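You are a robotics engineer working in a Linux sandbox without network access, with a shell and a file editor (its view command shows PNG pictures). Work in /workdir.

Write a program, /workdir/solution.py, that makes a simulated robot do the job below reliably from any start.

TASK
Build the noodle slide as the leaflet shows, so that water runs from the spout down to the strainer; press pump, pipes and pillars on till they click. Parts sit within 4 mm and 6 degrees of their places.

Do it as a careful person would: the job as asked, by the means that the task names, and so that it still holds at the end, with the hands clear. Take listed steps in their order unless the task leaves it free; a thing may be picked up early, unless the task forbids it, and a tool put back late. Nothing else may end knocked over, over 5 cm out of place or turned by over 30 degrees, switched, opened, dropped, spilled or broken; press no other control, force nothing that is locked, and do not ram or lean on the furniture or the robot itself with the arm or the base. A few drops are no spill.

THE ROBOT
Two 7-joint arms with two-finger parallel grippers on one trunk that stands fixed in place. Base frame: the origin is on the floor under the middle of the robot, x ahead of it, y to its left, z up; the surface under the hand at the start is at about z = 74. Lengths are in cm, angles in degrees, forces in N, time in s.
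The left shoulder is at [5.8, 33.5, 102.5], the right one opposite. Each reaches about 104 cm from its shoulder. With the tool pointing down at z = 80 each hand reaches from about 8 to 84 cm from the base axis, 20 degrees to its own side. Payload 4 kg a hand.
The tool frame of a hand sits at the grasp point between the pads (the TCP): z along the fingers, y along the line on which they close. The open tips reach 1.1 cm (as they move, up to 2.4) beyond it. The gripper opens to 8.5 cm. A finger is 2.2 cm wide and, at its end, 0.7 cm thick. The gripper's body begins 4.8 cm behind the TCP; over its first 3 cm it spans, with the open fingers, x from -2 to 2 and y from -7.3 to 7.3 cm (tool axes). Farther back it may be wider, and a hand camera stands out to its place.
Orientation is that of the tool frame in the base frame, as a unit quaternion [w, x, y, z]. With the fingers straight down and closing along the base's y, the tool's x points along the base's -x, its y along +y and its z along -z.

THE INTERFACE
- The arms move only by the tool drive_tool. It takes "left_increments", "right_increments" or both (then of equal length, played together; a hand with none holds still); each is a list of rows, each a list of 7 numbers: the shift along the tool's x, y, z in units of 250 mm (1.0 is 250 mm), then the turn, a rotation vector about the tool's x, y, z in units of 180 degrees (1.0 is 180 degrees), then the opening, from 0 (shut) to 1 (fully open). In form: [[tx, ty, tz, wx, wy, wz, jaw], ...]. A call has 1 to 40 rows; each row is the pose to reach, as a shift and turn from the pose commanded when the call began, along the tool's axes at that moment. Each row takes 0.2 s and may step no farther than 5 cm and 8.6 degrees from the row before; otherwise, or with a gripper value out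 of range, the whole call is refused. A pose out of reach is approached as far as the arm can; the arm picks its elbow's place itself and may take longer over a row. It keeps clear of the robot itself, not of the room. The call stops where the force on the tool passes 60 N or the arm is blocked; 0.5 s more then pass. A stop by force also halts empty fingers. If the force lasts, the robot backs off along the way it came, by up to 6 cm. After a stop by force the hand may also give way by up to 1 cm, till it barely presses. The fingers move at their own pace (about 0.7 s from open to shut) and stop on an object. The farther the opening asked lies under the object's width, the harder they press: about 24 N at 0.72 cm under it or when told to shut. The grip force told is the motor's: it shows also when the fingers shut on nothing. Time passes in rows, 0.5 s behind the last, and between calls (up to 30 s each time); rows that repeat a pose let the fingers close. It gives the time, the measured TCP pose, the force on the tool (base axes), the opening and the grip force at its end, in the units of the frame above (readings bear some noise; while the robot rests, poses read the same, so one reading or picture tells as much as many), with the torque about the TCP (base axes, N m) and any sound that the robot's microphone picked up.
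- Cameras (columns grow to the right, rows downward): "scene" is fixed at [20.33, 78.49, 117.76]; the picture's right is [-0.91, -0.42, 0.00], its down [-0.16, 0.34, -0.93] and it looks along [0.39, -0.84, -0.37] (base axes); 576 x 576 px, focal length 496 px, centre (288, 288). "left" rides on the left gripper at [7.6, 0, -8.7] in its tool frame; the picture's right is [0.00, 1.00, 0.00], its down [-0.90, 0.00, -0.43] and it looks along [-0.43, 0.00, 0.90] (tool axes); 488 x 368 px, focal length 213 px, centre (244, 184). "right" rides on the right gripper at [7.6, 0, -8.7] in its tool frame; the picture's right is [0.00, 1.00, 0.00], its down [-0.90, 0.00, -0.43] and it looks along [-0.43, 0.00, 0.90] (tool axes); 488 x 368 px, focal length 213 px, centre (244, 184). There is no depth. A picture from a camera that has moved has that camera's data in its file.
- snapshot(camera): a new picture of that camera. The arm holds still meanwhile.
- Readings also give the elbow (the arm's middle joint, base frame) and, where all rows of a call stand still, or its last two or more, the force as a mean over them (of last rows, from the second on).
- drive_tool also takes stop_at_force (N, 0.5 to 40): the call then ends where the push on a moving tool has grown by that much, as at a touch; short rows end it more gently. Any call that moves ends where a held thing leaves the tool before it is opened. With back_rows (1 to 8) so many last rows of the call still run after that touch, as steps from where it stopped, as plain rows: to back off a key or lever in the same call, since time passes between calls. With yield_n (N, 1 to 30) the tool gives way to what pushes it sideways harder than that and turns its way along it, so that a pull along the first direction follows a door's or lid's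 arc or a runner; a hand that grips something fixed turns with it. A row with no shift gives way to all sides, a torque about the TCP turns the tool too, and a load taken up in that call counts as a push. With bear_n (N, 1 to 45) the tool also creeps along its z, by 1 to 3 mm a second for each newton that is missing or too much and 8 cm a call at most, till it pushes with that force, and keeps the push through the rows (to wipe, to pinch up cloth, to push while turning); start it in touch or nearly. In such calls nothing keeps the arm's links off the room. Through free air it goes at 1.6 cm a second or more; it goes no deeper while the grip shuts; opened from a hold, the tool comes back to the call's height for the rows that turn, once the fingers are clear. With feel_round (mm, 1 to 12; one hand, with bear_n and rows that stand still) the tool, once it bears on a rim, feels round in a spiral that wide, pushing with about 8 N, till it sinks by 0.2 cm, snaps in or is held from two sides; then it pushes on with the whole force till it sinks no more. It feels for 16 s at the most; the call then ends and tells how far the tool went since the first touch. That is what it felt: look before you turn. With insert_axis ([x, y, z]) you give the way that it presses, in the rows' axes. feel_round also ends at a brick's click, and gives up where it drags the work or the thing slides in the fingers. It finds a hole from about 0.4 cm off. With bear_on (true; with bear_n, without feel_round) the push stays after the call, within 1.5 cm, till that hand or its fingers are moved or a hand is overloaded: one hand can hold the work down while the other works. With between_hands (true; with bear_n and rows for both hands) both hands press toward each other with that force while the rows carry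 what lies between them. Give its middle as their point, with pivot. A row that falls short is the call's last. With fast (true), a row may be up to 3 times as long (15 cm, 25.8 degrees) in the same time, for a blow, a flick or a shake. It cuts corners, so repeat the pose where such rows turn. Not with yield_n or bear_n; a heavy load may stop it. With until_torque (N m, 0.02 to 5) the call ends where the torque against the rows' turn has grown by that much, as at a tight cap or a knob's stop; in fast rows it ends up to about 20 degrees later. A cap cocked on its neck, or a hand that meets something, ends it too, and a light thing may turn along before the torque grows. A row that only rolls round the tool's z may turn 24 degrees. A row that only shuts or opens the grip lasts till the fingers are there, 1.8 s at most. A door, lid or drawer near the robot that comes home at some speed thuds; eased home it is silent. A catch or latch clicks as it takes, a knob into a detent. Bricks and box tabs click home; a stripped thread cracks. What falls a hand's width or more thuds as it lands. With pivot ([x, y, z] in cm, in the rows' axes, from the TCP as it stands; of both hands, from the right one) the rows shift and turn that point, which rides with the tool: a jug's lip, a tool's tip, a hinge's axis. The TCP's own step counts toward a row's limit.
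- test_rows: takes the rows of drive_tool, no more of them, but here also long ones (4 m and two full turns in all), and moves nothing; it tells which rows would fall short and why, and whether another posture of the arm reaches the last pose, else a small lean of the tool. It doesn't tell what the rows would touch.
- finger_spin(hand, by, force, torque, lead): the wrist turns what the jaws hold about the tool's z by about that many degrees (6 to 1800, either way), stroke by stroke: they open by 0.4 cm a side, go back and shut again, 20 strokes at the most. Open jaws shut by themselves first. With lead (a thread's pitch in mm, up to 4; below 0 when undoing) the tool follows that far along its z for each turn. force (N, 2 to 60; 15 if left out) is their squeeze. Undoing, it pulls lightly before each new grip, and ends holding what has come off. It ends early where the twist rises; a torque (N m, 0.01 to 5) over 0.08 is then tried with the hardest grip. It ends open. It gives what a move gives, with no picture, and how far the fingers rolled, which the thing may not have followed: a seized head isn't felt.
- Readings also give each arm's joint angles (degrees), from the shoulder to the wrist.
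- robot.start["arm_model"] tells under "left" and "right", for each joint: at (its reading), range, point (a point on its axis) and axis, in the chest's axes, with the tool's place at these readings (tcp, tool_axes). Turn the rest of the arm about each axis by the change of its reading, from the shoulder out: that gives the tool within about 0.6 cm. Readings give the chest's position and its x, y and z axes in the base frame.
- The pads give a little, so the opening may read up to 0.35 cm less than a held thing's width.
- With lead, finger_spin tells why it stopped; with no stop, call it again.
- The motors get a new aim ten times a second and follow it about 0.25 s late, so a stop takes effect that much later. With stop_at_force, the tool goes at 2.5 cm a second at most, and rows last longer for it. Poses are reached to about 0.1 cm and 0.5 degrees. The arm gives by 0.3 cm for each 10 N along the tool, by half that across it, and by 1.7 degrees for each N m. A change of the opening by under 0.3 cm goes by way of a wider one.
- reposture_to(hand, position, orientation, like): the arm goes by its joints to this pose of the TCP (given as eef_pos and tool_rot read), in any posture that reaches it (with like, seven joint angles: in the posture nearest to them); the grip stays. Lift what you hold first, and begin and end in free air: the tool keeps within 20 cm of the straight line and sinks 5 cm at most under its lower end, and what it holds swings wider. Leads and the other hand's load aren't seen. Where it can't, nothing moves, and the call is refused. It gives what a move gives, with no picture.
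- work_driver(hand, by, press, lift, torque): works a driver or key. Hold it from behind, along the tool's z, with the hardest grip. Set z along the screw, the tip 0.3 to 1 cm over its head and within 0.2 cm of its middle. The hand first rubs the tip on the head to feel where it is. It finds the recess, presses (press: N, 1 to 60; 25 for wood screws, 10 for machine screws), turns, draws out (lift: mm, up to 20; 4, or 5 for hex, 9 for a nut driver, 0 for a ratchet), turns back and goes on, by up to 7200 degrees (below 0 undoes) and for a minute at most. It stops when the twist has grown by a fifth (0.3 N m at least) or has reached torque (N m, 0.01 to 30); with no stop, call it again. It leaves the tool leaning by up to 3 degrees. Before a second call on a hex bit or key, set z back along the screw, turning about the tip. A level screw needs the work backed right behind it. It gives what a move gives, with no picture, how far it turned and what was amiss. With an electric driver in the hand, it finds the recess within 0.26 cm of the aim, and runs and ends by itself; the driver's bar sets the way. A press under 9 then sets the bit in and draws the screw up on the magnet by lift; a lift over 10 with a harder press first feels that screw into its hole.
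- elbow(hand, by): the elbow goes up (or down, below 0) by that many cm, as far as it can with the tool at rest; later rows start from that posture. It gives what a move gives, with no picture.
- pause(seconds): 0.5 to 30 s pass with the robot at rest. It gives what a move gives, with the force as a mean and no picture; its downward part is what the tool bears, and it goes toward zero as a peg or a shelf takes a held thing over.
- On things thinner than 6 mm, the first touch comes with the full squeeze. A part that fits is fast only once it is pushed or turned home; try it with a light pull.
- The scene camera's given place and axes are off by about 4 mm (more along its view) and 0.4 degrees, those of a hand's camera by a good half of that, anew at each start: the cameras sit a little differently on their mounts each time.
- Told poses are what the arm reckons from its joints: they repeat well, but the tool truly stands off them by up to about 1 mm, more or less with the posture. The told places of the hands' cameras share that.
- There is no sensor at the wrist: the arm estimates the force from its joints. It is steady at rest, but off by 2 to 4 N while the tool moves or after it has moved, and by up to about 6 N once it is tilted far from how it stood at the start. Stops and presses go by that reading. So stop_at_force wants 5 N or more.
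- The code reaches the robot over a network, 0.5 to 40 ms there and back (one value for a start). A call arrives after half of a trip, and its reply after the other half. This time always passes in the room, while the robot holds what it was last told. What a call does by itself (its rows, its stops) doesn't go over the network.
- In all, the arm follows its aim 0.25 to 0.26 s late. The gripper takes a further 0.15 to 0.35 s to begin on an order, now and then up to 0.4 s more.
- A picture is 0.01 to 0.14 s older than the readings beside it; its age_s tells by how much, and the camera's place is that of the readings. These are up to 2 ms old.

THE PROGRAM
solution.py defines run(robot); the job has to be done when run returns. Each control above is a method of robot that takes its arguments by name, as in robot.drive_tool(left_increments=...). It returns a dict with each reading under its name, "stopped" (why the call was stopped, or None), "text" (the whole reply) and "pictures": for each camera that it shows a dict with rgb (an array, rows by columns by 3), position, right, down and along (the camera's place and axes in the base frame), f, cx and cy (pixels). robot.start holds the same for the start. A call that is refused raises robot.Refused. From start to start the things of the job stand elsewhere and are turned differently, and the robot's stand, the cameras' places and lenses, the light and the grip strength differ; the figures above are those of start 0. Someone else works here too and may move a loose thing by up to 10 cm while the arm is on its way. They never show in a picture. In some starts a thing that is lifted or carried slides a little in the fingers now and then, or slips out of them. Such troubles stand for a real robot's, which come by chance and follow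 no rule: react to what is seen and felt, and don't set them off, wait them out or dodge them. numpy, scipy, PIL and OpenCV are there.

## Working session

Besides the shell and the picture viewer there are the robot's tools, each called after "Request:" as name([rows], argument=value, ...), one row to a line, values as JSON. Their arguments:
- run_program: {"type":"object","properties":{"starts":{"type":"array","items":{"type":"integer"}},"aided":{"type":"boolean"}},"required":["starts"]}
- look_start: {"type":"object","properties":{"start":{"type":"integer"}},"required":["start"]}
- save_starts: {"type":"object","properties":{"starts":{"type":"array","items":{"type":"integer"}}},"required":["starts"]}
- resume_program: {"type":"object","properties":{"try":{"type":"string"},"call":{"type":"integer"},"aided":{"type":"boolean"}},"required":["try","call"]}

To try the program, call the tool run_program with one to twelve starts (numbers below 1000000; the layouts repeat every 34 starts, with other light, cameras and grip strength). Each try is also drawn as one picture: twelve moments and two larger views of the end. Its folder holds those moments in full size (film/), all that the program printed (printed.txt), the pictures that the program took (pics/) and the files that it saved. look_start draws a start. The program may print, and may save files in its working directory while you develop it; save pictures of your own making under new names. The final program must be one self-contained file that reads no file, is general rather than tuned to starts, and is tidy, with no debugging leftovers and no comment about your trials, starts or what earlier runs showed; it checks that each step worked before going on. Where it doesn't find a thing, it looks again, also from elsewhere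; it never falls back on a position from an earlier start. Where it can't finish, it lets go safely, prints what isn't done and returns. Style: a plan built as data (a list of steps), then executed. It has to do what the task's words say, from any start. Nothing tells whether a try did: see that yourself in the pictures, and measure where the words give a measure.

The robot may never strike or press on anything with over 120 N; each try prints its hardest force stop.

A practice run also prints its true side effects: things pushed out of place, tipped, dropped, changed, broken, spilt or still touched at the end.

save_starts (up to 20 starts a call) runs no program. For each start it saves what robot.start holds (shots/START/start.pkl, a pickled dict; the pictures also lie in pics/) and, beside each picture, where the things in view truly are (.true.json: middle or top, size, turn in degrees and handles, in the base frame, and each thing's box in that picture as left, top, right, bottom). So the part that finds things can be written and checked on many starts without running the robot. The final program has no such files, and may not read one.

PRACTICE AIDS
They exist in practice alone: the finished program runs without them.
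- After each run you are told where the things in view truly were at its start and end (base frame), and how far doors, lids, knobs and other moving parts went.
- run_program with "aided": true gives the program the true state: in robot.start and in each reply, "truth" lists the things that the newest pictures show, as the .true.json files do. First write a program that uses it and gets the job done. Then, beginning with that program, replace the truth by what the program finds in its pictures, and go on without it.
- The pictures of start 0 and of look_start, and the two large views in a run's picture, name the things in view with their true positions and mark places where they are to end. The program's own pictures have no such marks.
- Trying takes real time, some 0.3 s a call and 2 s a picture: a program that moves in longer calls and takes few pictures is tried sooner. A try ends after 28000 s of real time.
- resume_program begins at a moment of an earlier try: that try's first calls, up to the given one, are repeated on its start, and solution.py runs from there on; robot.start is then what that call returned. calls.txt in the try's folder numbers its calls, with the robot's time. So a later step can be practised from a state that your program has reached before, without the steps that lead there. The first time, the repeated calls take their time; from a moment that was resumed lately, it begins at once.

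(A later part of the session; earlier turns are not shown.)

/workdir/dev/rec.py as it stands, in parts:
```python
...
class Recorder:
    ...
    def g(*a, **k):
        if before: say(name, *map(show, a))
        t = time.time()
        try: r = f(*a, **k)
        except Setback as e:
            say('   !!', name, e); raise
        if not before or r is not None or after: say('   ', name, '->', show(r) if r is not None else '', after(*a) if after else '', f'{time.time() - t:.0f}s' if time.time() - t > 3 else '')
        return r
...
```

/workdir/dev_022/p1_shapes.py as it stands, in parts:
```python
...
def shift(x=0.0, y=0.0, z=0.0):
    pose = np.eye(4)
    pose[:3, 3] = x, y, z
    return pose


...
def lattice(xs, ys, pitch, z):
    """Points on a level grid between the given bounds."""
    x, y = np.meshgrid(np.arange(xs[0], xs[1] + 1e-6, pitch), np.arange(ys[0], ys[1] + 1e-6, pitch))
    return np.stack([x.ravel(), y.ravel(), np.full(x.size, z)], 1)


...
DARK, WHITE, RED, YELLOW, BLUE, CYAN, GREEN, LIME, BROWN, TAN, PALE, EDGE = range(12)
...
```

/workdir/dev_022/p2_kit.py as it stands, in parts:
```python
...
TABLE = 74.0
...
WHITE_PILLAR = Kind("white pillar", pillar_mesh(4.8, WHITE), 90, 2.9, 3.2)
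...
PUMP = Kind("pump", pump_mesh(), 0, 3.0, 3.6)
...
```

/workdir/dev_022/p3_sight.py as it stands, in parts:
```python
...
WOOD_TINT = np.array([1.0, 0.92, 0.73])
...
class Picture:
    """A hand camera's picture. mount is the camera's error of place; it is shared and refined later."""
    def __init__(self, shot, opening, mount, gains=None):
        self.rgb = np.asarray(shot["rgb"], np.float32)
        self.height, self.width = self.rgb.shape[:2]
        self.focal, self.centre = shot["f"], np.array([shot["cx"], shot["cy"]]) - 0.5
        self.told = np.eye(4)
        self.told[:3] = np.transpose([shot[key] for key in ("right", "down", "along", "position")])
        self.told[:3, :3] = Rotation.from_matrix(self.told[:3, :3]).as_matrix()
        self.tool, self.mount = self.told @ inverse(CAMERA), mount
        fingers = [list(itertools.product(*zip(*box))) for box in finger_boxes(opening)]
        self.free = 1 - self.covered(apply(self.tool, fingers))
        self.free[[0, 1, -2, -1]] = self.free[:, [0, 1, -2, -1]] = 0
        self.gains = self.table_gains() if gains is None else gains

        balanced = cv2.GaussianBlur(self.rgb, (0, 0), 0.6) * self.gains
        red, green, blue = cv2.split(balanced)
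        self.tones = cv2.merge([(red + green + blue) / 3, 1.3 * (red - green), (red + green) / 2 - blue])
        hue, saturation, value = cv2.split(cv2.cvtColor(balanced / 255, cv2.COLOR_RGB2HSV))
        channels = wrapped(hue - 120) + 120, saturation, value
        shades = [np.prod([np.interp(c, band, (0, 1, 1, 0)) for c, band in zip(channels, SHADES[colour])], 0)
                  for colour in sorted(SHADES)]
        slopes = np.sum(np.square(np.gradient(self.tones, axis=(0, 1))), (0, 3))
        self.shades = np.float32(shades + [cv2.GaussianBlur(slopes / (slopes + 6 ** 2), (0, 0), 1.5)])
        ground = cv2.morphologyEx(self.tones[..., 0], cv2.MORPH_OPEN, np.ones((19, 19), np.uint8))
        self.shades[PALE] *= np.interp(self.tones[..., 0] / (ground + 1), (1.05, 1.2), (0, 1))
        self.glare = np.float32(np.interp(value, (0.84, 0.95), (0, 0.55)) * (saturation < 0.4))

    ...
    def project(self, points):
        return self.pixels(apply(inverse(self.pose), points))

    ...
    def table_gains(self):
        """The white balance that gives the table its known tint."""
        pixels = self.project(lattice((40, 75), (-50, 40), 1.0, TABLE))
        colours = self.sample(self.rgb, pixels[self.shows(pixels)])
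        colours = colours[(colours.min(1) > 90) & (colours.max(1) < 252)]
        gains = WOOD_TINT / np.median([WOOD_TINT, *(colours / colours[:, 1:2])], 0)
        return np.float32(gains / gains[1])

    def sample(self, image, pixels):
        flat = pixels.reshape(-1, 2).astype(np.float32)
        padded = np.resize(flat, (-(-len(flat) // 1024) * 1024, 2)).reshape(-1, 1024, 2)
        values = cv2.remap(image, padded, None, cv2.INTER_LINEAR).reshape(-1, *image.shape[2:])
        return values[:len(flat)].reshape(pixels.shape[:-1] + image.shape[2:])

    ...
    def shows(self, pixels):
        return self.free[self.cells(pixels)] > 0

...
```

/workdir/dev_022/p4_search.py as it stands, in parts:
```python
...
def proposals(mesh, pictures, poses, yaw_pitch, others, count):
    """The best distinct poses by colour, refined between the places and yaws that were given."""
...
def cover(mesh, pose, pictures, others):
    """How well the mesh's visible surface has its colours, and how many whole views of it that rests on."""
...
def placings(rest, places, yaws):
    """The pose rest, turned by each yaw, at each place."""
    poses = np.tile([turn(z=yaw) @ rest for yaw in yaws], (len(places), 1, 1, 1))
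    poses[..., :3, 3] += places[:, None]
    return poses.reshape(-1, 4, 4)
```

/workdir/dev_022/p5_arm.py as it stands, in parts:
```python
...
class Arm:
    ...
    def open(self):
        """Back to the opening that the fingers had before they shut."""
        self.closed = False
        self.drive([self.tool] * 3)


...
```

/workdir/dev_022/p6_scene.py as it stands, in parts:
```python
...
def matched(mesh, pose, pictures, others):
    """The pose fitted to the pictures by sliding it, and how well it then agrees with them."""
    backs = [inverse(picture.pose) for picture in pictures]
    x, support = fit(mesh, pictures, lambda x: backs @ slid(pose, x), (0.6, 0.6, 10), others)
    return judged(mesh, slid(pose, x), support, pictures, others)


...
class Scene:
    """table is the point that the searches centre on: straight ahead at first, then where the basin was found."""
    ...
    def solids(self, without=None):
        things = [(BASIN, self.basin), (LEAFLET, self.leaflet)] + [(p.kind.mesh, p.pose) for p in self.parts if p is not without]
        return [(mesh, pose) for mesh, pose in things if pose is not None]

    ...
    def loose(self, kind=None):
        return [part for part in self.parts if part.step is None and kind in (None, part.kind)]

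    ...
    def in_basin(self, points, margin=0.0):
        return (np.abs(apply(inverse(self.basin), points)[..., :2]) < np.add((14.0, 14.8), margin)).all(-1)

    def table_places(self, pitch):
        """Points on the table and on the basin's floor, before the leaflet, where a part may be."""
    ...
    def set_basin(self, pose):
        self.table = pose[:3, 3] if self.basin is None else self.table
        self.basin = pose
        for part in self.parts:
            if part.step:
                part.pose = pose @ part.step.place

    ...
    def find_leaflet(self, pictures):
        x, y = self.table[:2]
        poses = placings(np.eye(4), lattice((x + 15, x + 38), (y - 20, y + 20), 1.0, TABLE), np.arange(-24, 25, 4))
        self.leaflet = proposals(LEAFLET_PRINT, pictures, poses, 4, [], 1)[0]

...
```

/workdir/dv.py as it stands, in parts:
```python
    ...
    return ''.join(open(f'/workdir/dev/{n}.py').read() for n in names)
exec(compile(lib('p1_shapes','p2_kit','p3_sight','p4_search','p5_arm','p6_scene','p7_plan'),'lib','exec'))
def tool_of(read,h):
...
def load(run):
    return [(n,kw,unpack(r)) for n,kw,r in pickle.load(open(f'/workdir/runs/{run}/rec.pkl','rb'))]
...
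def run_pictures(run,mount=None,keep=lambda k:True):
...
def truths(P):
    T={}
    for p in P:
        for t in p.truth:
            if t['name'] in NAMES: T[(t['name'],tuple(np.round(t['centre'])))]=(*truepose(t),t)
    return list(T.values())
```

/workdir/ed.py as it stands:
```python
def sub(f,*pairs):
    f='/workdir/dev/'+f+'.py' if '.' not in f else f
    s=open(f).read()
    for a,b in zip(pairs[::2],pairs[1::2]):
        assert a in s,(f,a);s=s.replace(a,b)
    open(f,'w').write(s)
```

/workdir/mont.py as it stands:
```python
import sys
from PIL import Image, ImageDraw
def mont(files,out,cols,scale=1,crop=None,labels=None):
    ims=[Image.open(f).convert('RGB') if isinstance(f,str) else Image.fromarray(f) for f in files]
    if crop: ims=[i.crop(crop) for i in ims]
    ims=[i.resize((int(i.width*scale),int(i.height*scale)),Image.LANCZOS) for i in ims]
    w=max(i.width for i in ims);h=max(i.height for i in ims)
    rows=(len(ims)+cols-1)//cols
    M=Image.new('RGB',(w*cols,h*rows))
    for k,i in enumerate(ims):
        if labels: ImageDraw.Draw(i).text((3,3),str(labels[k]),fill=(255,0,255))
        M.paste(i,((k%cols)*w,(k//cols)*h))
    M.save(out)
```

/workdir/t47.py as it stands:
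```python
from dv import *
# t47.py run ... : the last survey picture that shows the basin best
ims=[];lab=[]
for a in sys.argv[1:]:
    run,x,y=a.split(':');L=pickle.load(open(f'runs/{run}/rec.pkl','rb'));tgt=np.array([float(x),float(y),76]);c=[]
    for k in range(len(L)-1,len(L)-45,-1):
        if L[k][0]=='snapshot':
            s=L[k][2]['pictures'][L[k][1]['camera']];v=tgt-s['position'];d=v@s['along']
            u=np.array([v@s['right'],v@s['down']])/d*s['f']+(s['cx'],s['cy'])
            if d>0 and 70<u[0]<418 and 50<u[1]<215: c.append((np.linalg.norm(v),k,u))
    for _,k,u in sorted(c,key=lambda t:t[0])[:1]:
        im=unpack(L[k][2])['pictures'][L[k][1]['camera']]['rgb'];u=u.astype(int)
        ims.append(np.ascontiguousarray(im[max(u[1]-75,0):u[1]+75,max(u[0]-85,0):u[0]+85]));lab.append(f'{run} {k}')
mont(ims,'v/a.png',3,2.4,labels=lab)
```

View /workdir/v/a.png

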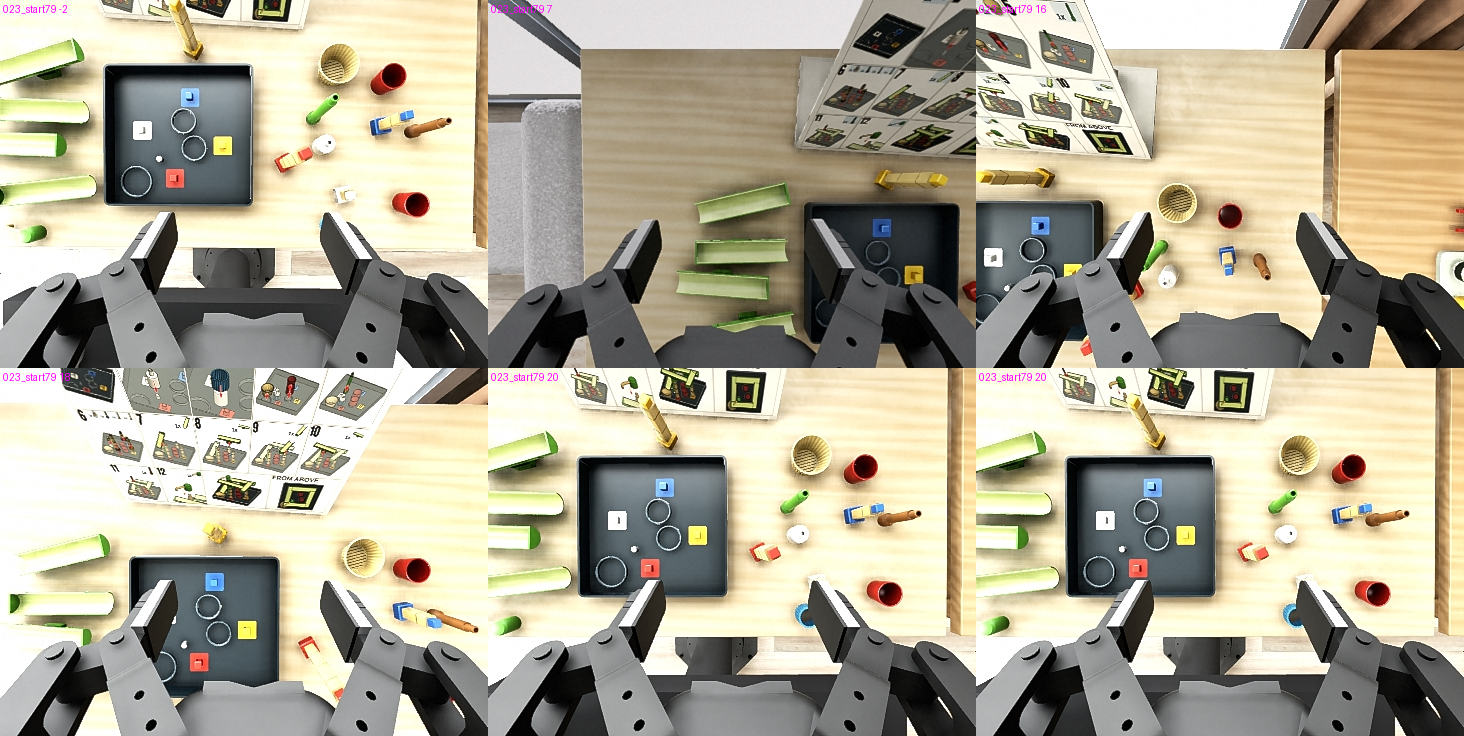

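```bash
cd /workdir && cat > t51.py <<'EOF'
from dv import *
run='023_start79'
P,mount=run_pictures(run,keep=lambda k:k<=20)
sc=Scene();sc.set_basin(shift(51.5,6.9,74));sc.find_leaflet(P)
T=truths(P)
for k,pose,t in T:
    c=[p for p in sc.parts if p.kind is KIND[k] and p.pose is None]
    if c: c[0].pose=pose
print([p.gains for p in P][::4])
ims=[]
for kind in (PUMP,WHITE_PILLAR):
    p=sc.loose(kind)[0];o=sc.solids(p)
    m=matched(kind.mesh,p.pose,P,o);print(kind.name,'true',m.quality,m.edges,cover(kind.mesh,m.pose,P,o))
    for pic in P:
        sh,v=cover(kind.mesh,m.pose,[pic],o)
        if v>.2:
            print('   ',pic.call,pic.hand,round(sh,2),round(v,2),round(matched(kind.mesh,m.pose,[pic],o).edges,2))
            u=pic.project(m.pose[:3,3]+(0,0,2)).astype(int);s=np.s_[max(u[1]-30,0):u[1]+30,max(u[0]-30,0):u[0]+30]
            ims+= [pic.rgb[s].astype(np.uint8),np.repeat((pic.shades[WHITE][s]*255).astype(np.uint8)[...,None],3,2)]
    places=sc.table_places(1.0);places=places[~sc.in_basin(places,1)]
    pr=proposals(kind.cue,P,placings(np.eye(4),places,[0]),12,o,12);print([(q[:2,3].round().tolist(),round(matched(kind.mesh,q,P,o).quality,2)) for q in pr])
mont(ims,'v/a.png',8,3.0)
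EOF
python t51.py
```

```text
[array([1.017735  , 1.        , 0.94042474], dtype=float32), array([1.1396006, 1.       , 0.7790475], dtype=float32)]
pump true 0.08006618325330739 0.2436645428354664 (np.float64(0.34990283993179006), np.float64(4.625667895359124))
    9 left 0.88 0.79 0.39
    11 left 0.75 1.0 0.43
    14 right 0.05 1.0 0.13
    16 right 0.05 0.83 0.17
    20 right 0.05 1.0 0.15
[([50.0, -22.0], np.float64(0.08)), ([27.0, 54.0], np.float64(0.01)), ([52.0, 32.0], np.float64(0.0)), ([89.0, -30.0], np.float64(0.0)), ([53.0, 35.0], np.float64(0.0)), ([53.0, 40.0], np.float64(0.0)), ([28.0, 39.0], np.float64(0.01)), ([49.0, -23.0], np.float64(0.04)), ([39.0, 27.0], np.float64(0.0)), ([50.0, -21.0], np.float64(0.03)), ([25.0, 4.0], np.float64(0.01)), ([53.0, 31.0], np.float64(0.0))]
white pillar true 0.09094794491746337 0.2612344550129431 (np.float64(0.40913531623002564), np.float64(1.7125204499172069))
    11 left 0.73 0.66 0.49
    14 right 0.12 1.0 0.16
[([40.0, -27.0], np.float64(0.08)), ([27.0, 53.0], np.float64(0.0)), ([56.0, 46.0], np.float64(0.01)), ([84.0, 23.0], np.float64(0.01)), ([90.0, -31.0], np.float64(0.0)), ([81.0, -22.0], np.float64(0.01)), ([79.0, 22.0], np.float64(0.05)), ([26.0, 55.0], np.float64(0.0)), ([88.0, -19.0], np.float64(0.01)), ([77.0, 14.0], np.float64(0.03)), ([28.0, 39.0], np.float64(0.01)), ([40.0, -23.0], np.float64(0.01))]
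```

View /workdir/v/a.png

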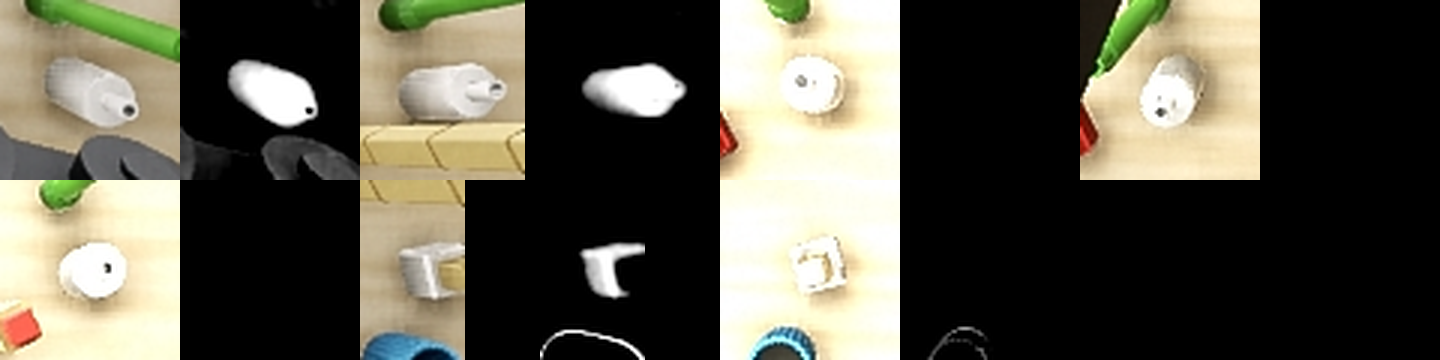

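Request:
save_starts(starts=[68,69,70,71,72,73,74,75,76,77,78,79,80,81,82,83,84,85,86,87])

```text
shots/68: start.pkl, pics/000_scene.true.json, pics/000_right.true.json, pics/000_left.true.json
shots/69: start.pkl, pics/000_scene.true.json, pics/000_right.true.json, pics/000_left.true.json
shots/70: start.pkl, pics/000_scene.true.json, pics/000_right.true.json, pics/000_left.true.json
shots/71: start.pkl, pics/000_scene.true.json, pics/000_right.true.json, pics/000_left.true.json
shots/72: start.pkl, pics/000_scene.true.json, pics/000_right.true.json, pics/000_left.true.json
shots/73: start.pkl, pics/000_scene.true.json, pics/000_right.true.json, pics/000_left.true.json
shots/74: start.pkl, pics/000_scene.true.json, pics/000_right.true.json, pics/000_left.true.json
shots/75: start.pkl, pics/000_scene.true.json, pics/000_right.true.json, pics/000_left.true.json
shots/76: start.pkl, pics/000_scene.true.json, pics/000_right.true.json, pics/000_left.true.json
shots/77: start.pkl, pics/000_scene.true.json, pics/000_right.true.json, pics/000_left.true.json
shots/78: start.pkl, pics/000_scene.true.json, pics/000_right.true.json, pics/000_left.true.json
shots/79: start.pkl, pics/000_scene.true.json, pics/000_right.true.json, pics/000_left.true.json
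shots/80: start.pkl, pics/000_scene.true.json, pics/000_right.true.json, pics/000_left.true.json
shots/81: start.pkl, pics/000_scene.true.json, pics/000_right.true.json, pics/000_left.true.json
shots/82: start.pkl, pics/000_scene.true.json, pics/000_right.true.json, pics/000_left.true.json
shots/83: start.pkl, pics/000_scene.true.json, pics/000_right.true.json, pics/000_left.true.json
shots/84: start.pkl, pics/000_scene.true.json, pics/000_right.true.json, pics/000_left.true.json
shots/85: start.pkl, pics/000_scene.true.json, pics/000_right.true.json, pics/000_left.true.json
shots/86: start.pkl, pics/000_scene.true.json, pics/000_right.true.json, pics/000_left.true.json
shots/87: start.pkl, pics/000_scene.true.json, pics/000_right.true.json, pics/000_left.true.json
```

Request:
save_starts(starts=[102,103,104,105,106,107,108,109,110,111,112,113,114,115,116,117,118,119,120,121])

```text
shots/102: start.pkl, pics/000_scene.true.json, pics/000_right.true.json, pics/000_left.true.json
shots/103: start.pkl, pics/000_scene.true.json, pics/000_right.true.json, pics/000_left.true.json
shots/104: start.pkl, pics/000_scene.true.json, pics/000_right.true.json, pics/000_left.true.json
shots/105: start.pkl, pics/000_scene.true.json, pics/000_right.true.json, pics/000_left.true.json
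shots/106: start.pkl, pics/000_scene.true.json, pics/000_right.true.json, pics/000_left.true.json
shots/107: start.pkl, pics/000_scene.true.json, pics/000_right.true.json, pics/000_left.true.json
shots/108: start.pkl, pics/000_scene.true.json, pics/000_right.true.json, pics/000_left.true.json
shots/109: start.pkl, pics/000_scene.true.json, pics/000_right.true.json, pics/000_left.true.json
shots/110: start.pkl, pics/000_scene.true.json, pics/000_right.true.json, pics/000_left.true.json
shots/111: start.pkl, pics/000_scene.true.json, pics/000_right.true.json, pics/000_left.true.json
shots/112: start.pkl, pics/000_scene.true.json, pics/000_right.true.json, pics/000_left.true.json
shots/113: start.pkl, pics/000_scene.true.json, pics/000_right.true.json, pics/000_left.true.json
shots/114: start.pkl, pics/000_scene.true.json, pics/000_right.true.json, pics/000_left.true.json
shots/115: start.pkl, pics/000_scene.true.json, pics/000_right.true.json, pics/000_left.true.json
shots/116: start.pkl, pics/000_scene.true.json, pics/000_right.true.json, pics/000_left.true.json
shots/117: start.pkl, pics/000_scene.true.json, pics/000_right.true.json, pics/000_left.true.json
shots/118: start.pkl, pics/000_scene.true.json, pics/000_right.true.json, pics/000_left.true.json
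shots/119: start.pkl, pics/000_scene.true.json, pics/000_right.true.json, pics/000_left.true.json
shots/120: start.pkl, pics/000_scene.true.json, pics/000_right.true.json, pics/000_left.true.json
shots/121: start.pkl, pics/000_scene.true.json, pics/000_right.true.json, pics/000_left.true.json
```

Request:
save_starts(starts=[136,137,138,139,140,141,142,143,144,145,146,147,148,149,150,151,152,153,154,155])

```text
shots/136: start.pkl, pics/000_scene.true.json, pics/000_right.true.json, pics/000_left.true.json
shots/137: start.pkl, pics/000_scene.true.json, pics/000_right.true.json, pics/000_left.true.json
shots/138: start.pkl, pics/000_scene.true.json, pics/000_right.true.json, pics/000_left.true.json
shots/139: start.pkl, pics/000_scene.true.json, pics/000_right.true.json, pics/000_left.true.json
shots/140: start.pkl, pics/000_scene.true.json, pics/000_right.true.json, pics/000_left.true.json
shots/141: start.pkl, pics/000_scene.true.json, pics/000_right.true.json, pics/000_left.true.json
shots/142: start.pkl, pics/000_scene.true.json, pics/000_right.true.json, pics/000_left.true.json
shots/143: start.pkl, pics/000_scene.true.json, pics/000_right.true.json, pics/000_left.true.json
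shots/144: start.pkl, pics/000_scene.true.json, pics/000_right.true.json, pics/000_left.true.json
shots/145: start.pkl, pics/000_scene.true.json, pics/000_right.true.json, pics/000_left.true.json
shots/146: start.pkl, pics/000_scene.true.json, pics/000_right.true.json, pics/000_left.true.json
shots/147: start.pkl, pics/000_scene.true.json, pics/000_right.true.json, pics/000_left.true.json
shots/148: start.pkl, pics/000_scene.true.json, pics/000_right.true.json, pics/000_left.true.json
shots/149: start.pkl, pics/000_scene.true.json, pics/000_right.true.json, pics/000_left.true.json
shots/150: start.pkl, pics/000_scene.true.json, pics/000_right.true.json, pics/000_left.true.json
shots/151: start.pkl, pics/000_scene.true.json, pics/000_right.true.json, pics/000_left.true.json
shots/152: start.pkl, pics/000_scene.true.json, pics/000_right.true.json, pics/000_left.true.json
shots/153: start.pkl, pics/000_scene.true.json, pics/000_right.true.json, pics/000_left.true.json
shots/154: start.pkl, pics/000_scene.true.json, pics/000_right.true.json, pics/000_left.true.json
shots/155: start.pkl, pics/000_scene.true.json, pics/000_right.true.json, pics/000_left.true.json
```

Request:
save_starts(starts=[170,171,172,173,174,175,176,177,178,179,180,181,182,183,184,185,186,187,188,189])

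```text
shots/170: start.pkl, pics/000_scene.true.json, pics/000_right.true.json, pics/000_left.true.json
shots/171: start.pkl, pics/000_scene.true.json, pics/000_right.true.json, pics/000_left.true.json
shots/172: start.pkl, pics/000_scene.true.json, pics/000_right.true.json, pics/000_left.true.json
shots/173: start.pkl, pics/000_scene.true.json, pics/000_right.true.json, pics/000_left.true.json
shots/174: start.pkl, pics/000_scene.true.json, pics/000_right.true.json, pics/000_left.true.json
shots/175: start.pkl, pics/000_scene.true.json, pics/000_right.true.json, pics/000_left.true.json
shots/176: start.pkl, pics/000_scene.true.json, pics/000_right.true.json, pics/000_left.true.json
shots/177: start.pkl, pics/000_scene.true.json, pics/000_right.true.json, pics/000_left.true.json
shots/178: start.pkl, pics/000_scene.true.json, pics/000_right.true.json, pics/000_left.true.json
shots/179: start.pkl, pics/000_scene.true.json, pics/000_right.true.json, pics/000_left.true.json
shots/180: start.pkl, pics/000_scene.true.json, pics/000_right.true.json, pics/000_left.true.json
shots/181: start.pkl, pics/000_scene.true.json, pics/000_right.true.json, pics/000_left.true.json
shots/182: start.pkl, pics/000_scene.true.json, pics/000_right.true.json, pics/000_left.true.json
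shots/183: start.pkl, pics/000_scene.true.json, pics/000_right.true.json, pics/000_left.true.json
shots/184: start.pkl, pics/000_scene.true.json, pics/000_right.true.json, pics/000_left.true.json
shots/185: start.pkl, pics/000_scene.true.json, pics/000_right.true.json, pics/000_left.true.json
shots/186: start.pkl, pics/000_scene.true.json, pics/000_right.true.json, pics/000_left.true.json
shots/187: start.pkl, pics/000_scene.true.json, pics/000_right.true.json, pics/000_left.true.json
shots/188: start.pkl, pics/000_scene.true.json, pics/000_right.true.json, pics/000_left.true.json
shots/189: start.pkl, pics/000_scene.true.json, pics/000_right.true.json, pics/000_left.true.json
```

Request:
save_starts(starts=[204,205,206,207,208,209,210,211,212,213,214,215,216,217,218,219,220,221,222,223])

```text
shots/204: start.pkl, pics/000_scene.true.json, pics/000_right.true.json, pics/000_left.true.json
shots/205: start.pkl, pics/000_scene.true.json, pics/000_right.true.json, pics/000_left.true.json
shots/206: start.pkl, pics/000_scene.true.json, pics/000_right.true.json, pics/000_left.true.json
shots/207: start.pkl, pics/000_scene.true.json, pics/000_right.true.json, pics/000_left.true.json
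shots/208: start.pkl, pics/000_scene.true.json, pics/000_right.true.json, pics/000_left.true.json
shots/209: start.pkl, pics/000_scene.true.json, pics/000_right.true.json, pics/000_left.true.json
shots/210: start.pkl, pics/000_scene.true.json, pics/000_right.true.json, pics/000_left.true.json
shots/211: start.pkl, pics/000_scene.true.json, pics/000_right.true.json, pics/000_left.true.json
shots/212: start.pkl, pics/000_scene.true.json, pics/000_right.true.json, pics/000_left.true.json
shots/213: start.pkl, pics/000_scene.true.json, pics/000_right.true.json, pics/000_left.true.json
shots/214: start.pkl, pics/000_scene.true.json, pics/000_right.true.json, pics/000_left.true.json
shots/215: start.pkl, pics/000_scene.true.json, pics/000_right.true.json, pics/000_left.true.json
shots/216: start.pkl, pics/000_scene.true.json, pics/000_right.true.json, pics/000_left.true.json
shots/217: start.pkl, pics/000_scene.true.json, pics/000_right.true.json, pics/000_left.true.json
shots/218: start.pkl, pics/000_scene.true.json, pics/000_right.true.json, pics/000_left.true.json
shots/219: start.pkl, pics/000_scene.true.json, pics/000_right.true.json, pics/000_left.true.json
shots/220: start.pkl, pics/000_scene.true.json, pics/000_right.true.json, pics/000_left.true.json
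shots/221: start.pkl, pics/000_scene.true.json, pics/000_right.true.json, pics/000_left.true.json
shots/222: start.pkl, pics/000_scene.true.json, pics/000_right.true.json, pics/000_left.true.json
shots/223: start.pkl, pics/000_scene.true.json, pics/000_right.true.json, pics/000_left.true.json
```

```bash
cd /workdir && cat > t52.py <<'EOF'
from dv import *
import os
rows=[];ims=[]
for i in sorted(map(int,os.listdir('shots'))):
    s=pickle.load(open(f'shots/{i}/start.pkl','rb'))
    for h in ('left','right'):
        p=Picture(s['pictures'][h],8.5,np.zeros(6))
        px=p.project(lattice((40,75),(-50,40),1.0,TABLE));c=p.sample(p.rgb,px[p.shows(px)]);br=c[c.min(1)>90]
        clip=np.mean(br.max(1)>=252) if len(br) else 1
        body=p.rgb[325:365,195:295].reshape(-1,3);g=body.mean(0);gg=g[1]/g
        rows.append((i,h=='right',clip,np.median(br[:,1]) if len(br) else 0,g[1],p.gains[0],p.gains[2],gg[0],gg[2],len(br)))
R=np.array(rows);np.save('gains.npy',R);np.set_printoptions(precision=3,suppress=True,linewidth=200)
print(len(R));ok=R[:,2]<.1
print('unclipped',ok.sum(),'table',R[ok,5:7].mean(0),R[ok,5:7].std(0),'grey',R[ok,7:9].mean(0),R[ok,7:9].std(0),'diff',(R[ok,5:7]/R[ok,7:9]).mean(0),(R[ok,5:7]/R[ok,7:9]).std(0))
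d=np.abs(R[:,5:7]/R[:,7:9]/(R[ok,5:7]/R[ok,7:9]).mean(0)-1).max(1)
print(R[np.argsort(-d)[:14]])
print('clip share quantiles',np.quantile(R[:,2],[.5,.75,.9,.95,.99]),'table level',np.quantile(R[:,3],[0,.01,.05,.5,.95,1]),'body',np.quantile(R[:,4],[0,.05,.5,.95,1]))
print('grey gains range',R[:,7:9].min(0),R[:,7:9].max(0))
EOF
python t52.py
```

```text
240
unclipped 215 table [1.031 0.944] [0.032 0.034] grey [0.971 1.091] [0.052 0.077] diff [1.063 0.868] [0.038 0.052]
[[  79.       1.       0.625  253.875   30.04     1.138    0.78     0.949    1.13  1969.   ]
 [   8.       1.       0.     185.053   17.113    1.02     0.925    0.851    1.302 1268.   ]
 [ 185.       1.       0.     173.      10.986    1.014    0.978    0.867    1.365 1567.   ]
 [ 143.       1.       0.001  201.188   31.755    1.031    0.947    0.92     1.321  988.   ]
 [ 209.       1.       0.008  191.76    28.327    1.007    0.975    0.888    1.35  1406.   ]
 [ 172.       0.       0.015  191.099   19.999    0.978    1.021    0.81     1.378 1235.   ]
 [ 211.       0.       0.045  200.221   14.233    1.002    0.92     0.871    1.224 1815.   ]
 [  82.       0.       0.     168.247   75.809    1.035    0.992    1.026    1.01  1384.   ]
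 [  68.       0.       0.012  192.812  114.33     1.022    1.004    0.986    1.023 1077.   ]
 [   0.       0.       0.017  185.43    92.168    1.021    1.036    0.98     1.056 1408.   ]
 [  19.       0.       0.003  182.625  123.288    1.056    0.958    1.023    0.986 1513.   ]
 [  83.       1.       0.035  190.401   66.839    0.951    0.941    0.836    1.23   940.   ]
 [ 188.       1.       0.006  186.351  106.836    1.035    0.928    0.939    1.209 1146.   ]
 [  75.       1.       0.005  183.967   41.468    0.98     0.981    0.863    1.276  939.   ]]
clip share quantiles [0.008 0.026 0.106 0.185 0.378] table level [133.281 151.179 167.09  192.062 220.214 253.875] body [  9.948  18.567  50.235 116.222 174.927]
grey gains range [0.81  0.839] [1.185 1.378]
```

```bash
cd /workdir && python - <<'EOF'
from ed import *
sub('p3_sight',"""        balanced = cv2.GaussianBlur(self.rgb, (0, 0), 0.6) * self.gains
""","""        smooth = cv2.GaussianBlur(self.rgb, (0, 0), 0.6)
        clipped = np.clip((smooth.min(2, keepdims=True) - 235) / 15, 0, 1)
        balanced = smooth * (self.gains + clipped * (1 - self.gains))
""","""        colours = colours[(colours.min(1) > 90) & (colours.max(1) < 252)]
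        gains = WOOD_TINT / np.median([WOOD_TINT, *(colours / colours[:, 1:2])], 0)
""","""        colours = colours[(colours.min(1) > 90) & (colours.max(1) < 252) & (colours[:, 0] > 1.08 * colours[:, 2])]
        gains = np.clip(WOOD_TINT / np.median([WOOD_TINT, *(colours / colours[:, 1:2])], 0), 0.86, 1.12)
""")
EOF
cp gains.npy gains_old.npy; python t52.py | head -2; python - <<'EOF'
import numpy as np
a,b=np.load('/workdir/gains_old.npy'),np.load('/workdir/gains.npy');d=np.abs(a[:,5:7]-b[:,5:7]).max(1);k=np.argsort(-d)[:6];np.set_printoptions(precision=3,suppress=True);print(np.c_[a[k][:,[0,1,2,5,6]],b[k,5:7]]);print(b[:,5:7].min(0),b[:,5:7].max(0))
EOF
python t51.py | cut -c1-200; python - <<'EOF'
import pickle,glob,numpy as np
for d in sorted(glob.glob('/workdir/runs/023_*')):
    L=pickle.load(open(d+'/rec.pkl','rb'));T={}
    for l in L[-40:]:
        for t in l[2].get('truth') or []: T[t['name']]=t
    print(d[-2:],[(n.split()[-2][:3]+n.split()[-1][:3],t['centre'][2],t['tilt']) for n,t in T.items() if t['tilt']>2 or ('pi' in n and t['foot_top_z'][0]>74.1)])
EOF
```

```text
240
unclipped 215 table [1.026 0.961] [0.031 0.026] grey [0.971 1.091] [0.052 0.077] diff [1.058 0.885] [0.037 0.052]
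[[ 79.      1.      0.625   1.138   0.78    0.983   0.999]
 [211.      1.      0.199   1.057   0.752   1.012   0.935]
 [112.      0.      0.595   1.089   0.916   1.02    1.012]
 [108.      1.      0.004   1.045   0.855   1.039   0.935]
 [183.      1.      0.134   1.099   0.867   1.089   0.935]
 [120.      1.      0.      1.086   0.87    1.078   0.935]]
[0.947 0.935] [1.139 1.046]
[array([1.0149918, 1.       , 0.9493049], dtype=float32), array([0.9779062, 1.       , 1.0074806], dtype=float32)]
pump true 0.2852877020983066 0.3531067252773638 (np.float64(0.8602614537104963), np.float64(4.632195563269229))
    9 left 0.9 0.79 0.39
    11 left 0.78 1.0 0.45
    14 right 0.82 1.0 0.34
    16 right 0.88 0.84 0.42
    20 right 0.93 1.0 0.41
[([50.0, -22.0], np.float64(0.28)), ([32.0, -25.0], np.float64(0.03)), ([54.0, -42.0], np.float64(0.02)), ([51.0, -17.0], np.float64(0.03)), ([38.0, -25.0], np.float64(0.04)), ([50.0, -14.0], np.float
white pillar true 0.19614693541248318 0.3210572207818027 (np.float64(0.7194878677175415), np.float64(1.68850361981348))
    11 left 0.76 0.65 0.51
    14 right 0.66 1.0 0.25
[([49.0, -17.0], np.float64(0.02)), ([54.0, -41.0], np.float64(0.02)), ([31.0, -25.0], np.float64(0.02)), ([36.0, -43.0], np.float64(0.03)), ([31.0, -21.0], np.float64(0.03)), ([29.0, 39.0], np.float6
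68 [('redpil', 75.3, 92), ('yelpil', 75.3, 94), ('whipil', 75.3, 106), ('grepip', 77.4, 68)]
71 [('redpil', 76.6, 87), ('yelpil', 75.3, 94), ('grepip', 77.4, 69), ('bropip', 75.1, 95)]
72 [('redpil', 76.5, 88), ('yelpil', 81.0, 0), ('blupil', 76.3, 98), ('grepip', 75.7, 93), ('bropip', 78.9, 0)]
74 [('redpil', 75.9, 92), ('yelpil', 75.3, 94), ('blupil', 79.0, 0), ('whipil', 77.0, 0), ('grepip', 80.5, 0)]
76 [('yelpil', 75.9, 94), ('blupil', 75.3, 96), ('grepip', 75.7, 93), ('bropip', 75.1, 95)]
77 [('redpil', 76.7, 98), ('blupil', 75.9, 96), ('grepip', 80.5, 0), ('bropip', 78.0, 57)]
78 [('redpil', 79.0, 73), ('yelpil', 75.3, 94), ('blupil', 75.9, 96), ('grepip', 75.1, 93), ('bropip', 78.9, 0)]
79 []
```

```bash
cd /workdir && python t47.py 023_start68:54:-20 023_start71:56:-12 023_start72:61:-9 023_start74:48:-14 023_start76:56:-14 023_start77:59:1 023_start78:52:-8 && python - <<'EOF'
from PIL import Image
print(Image.open('/workdir/v/a.png').size)
EOF
```

```text
(1224, 1080)
```

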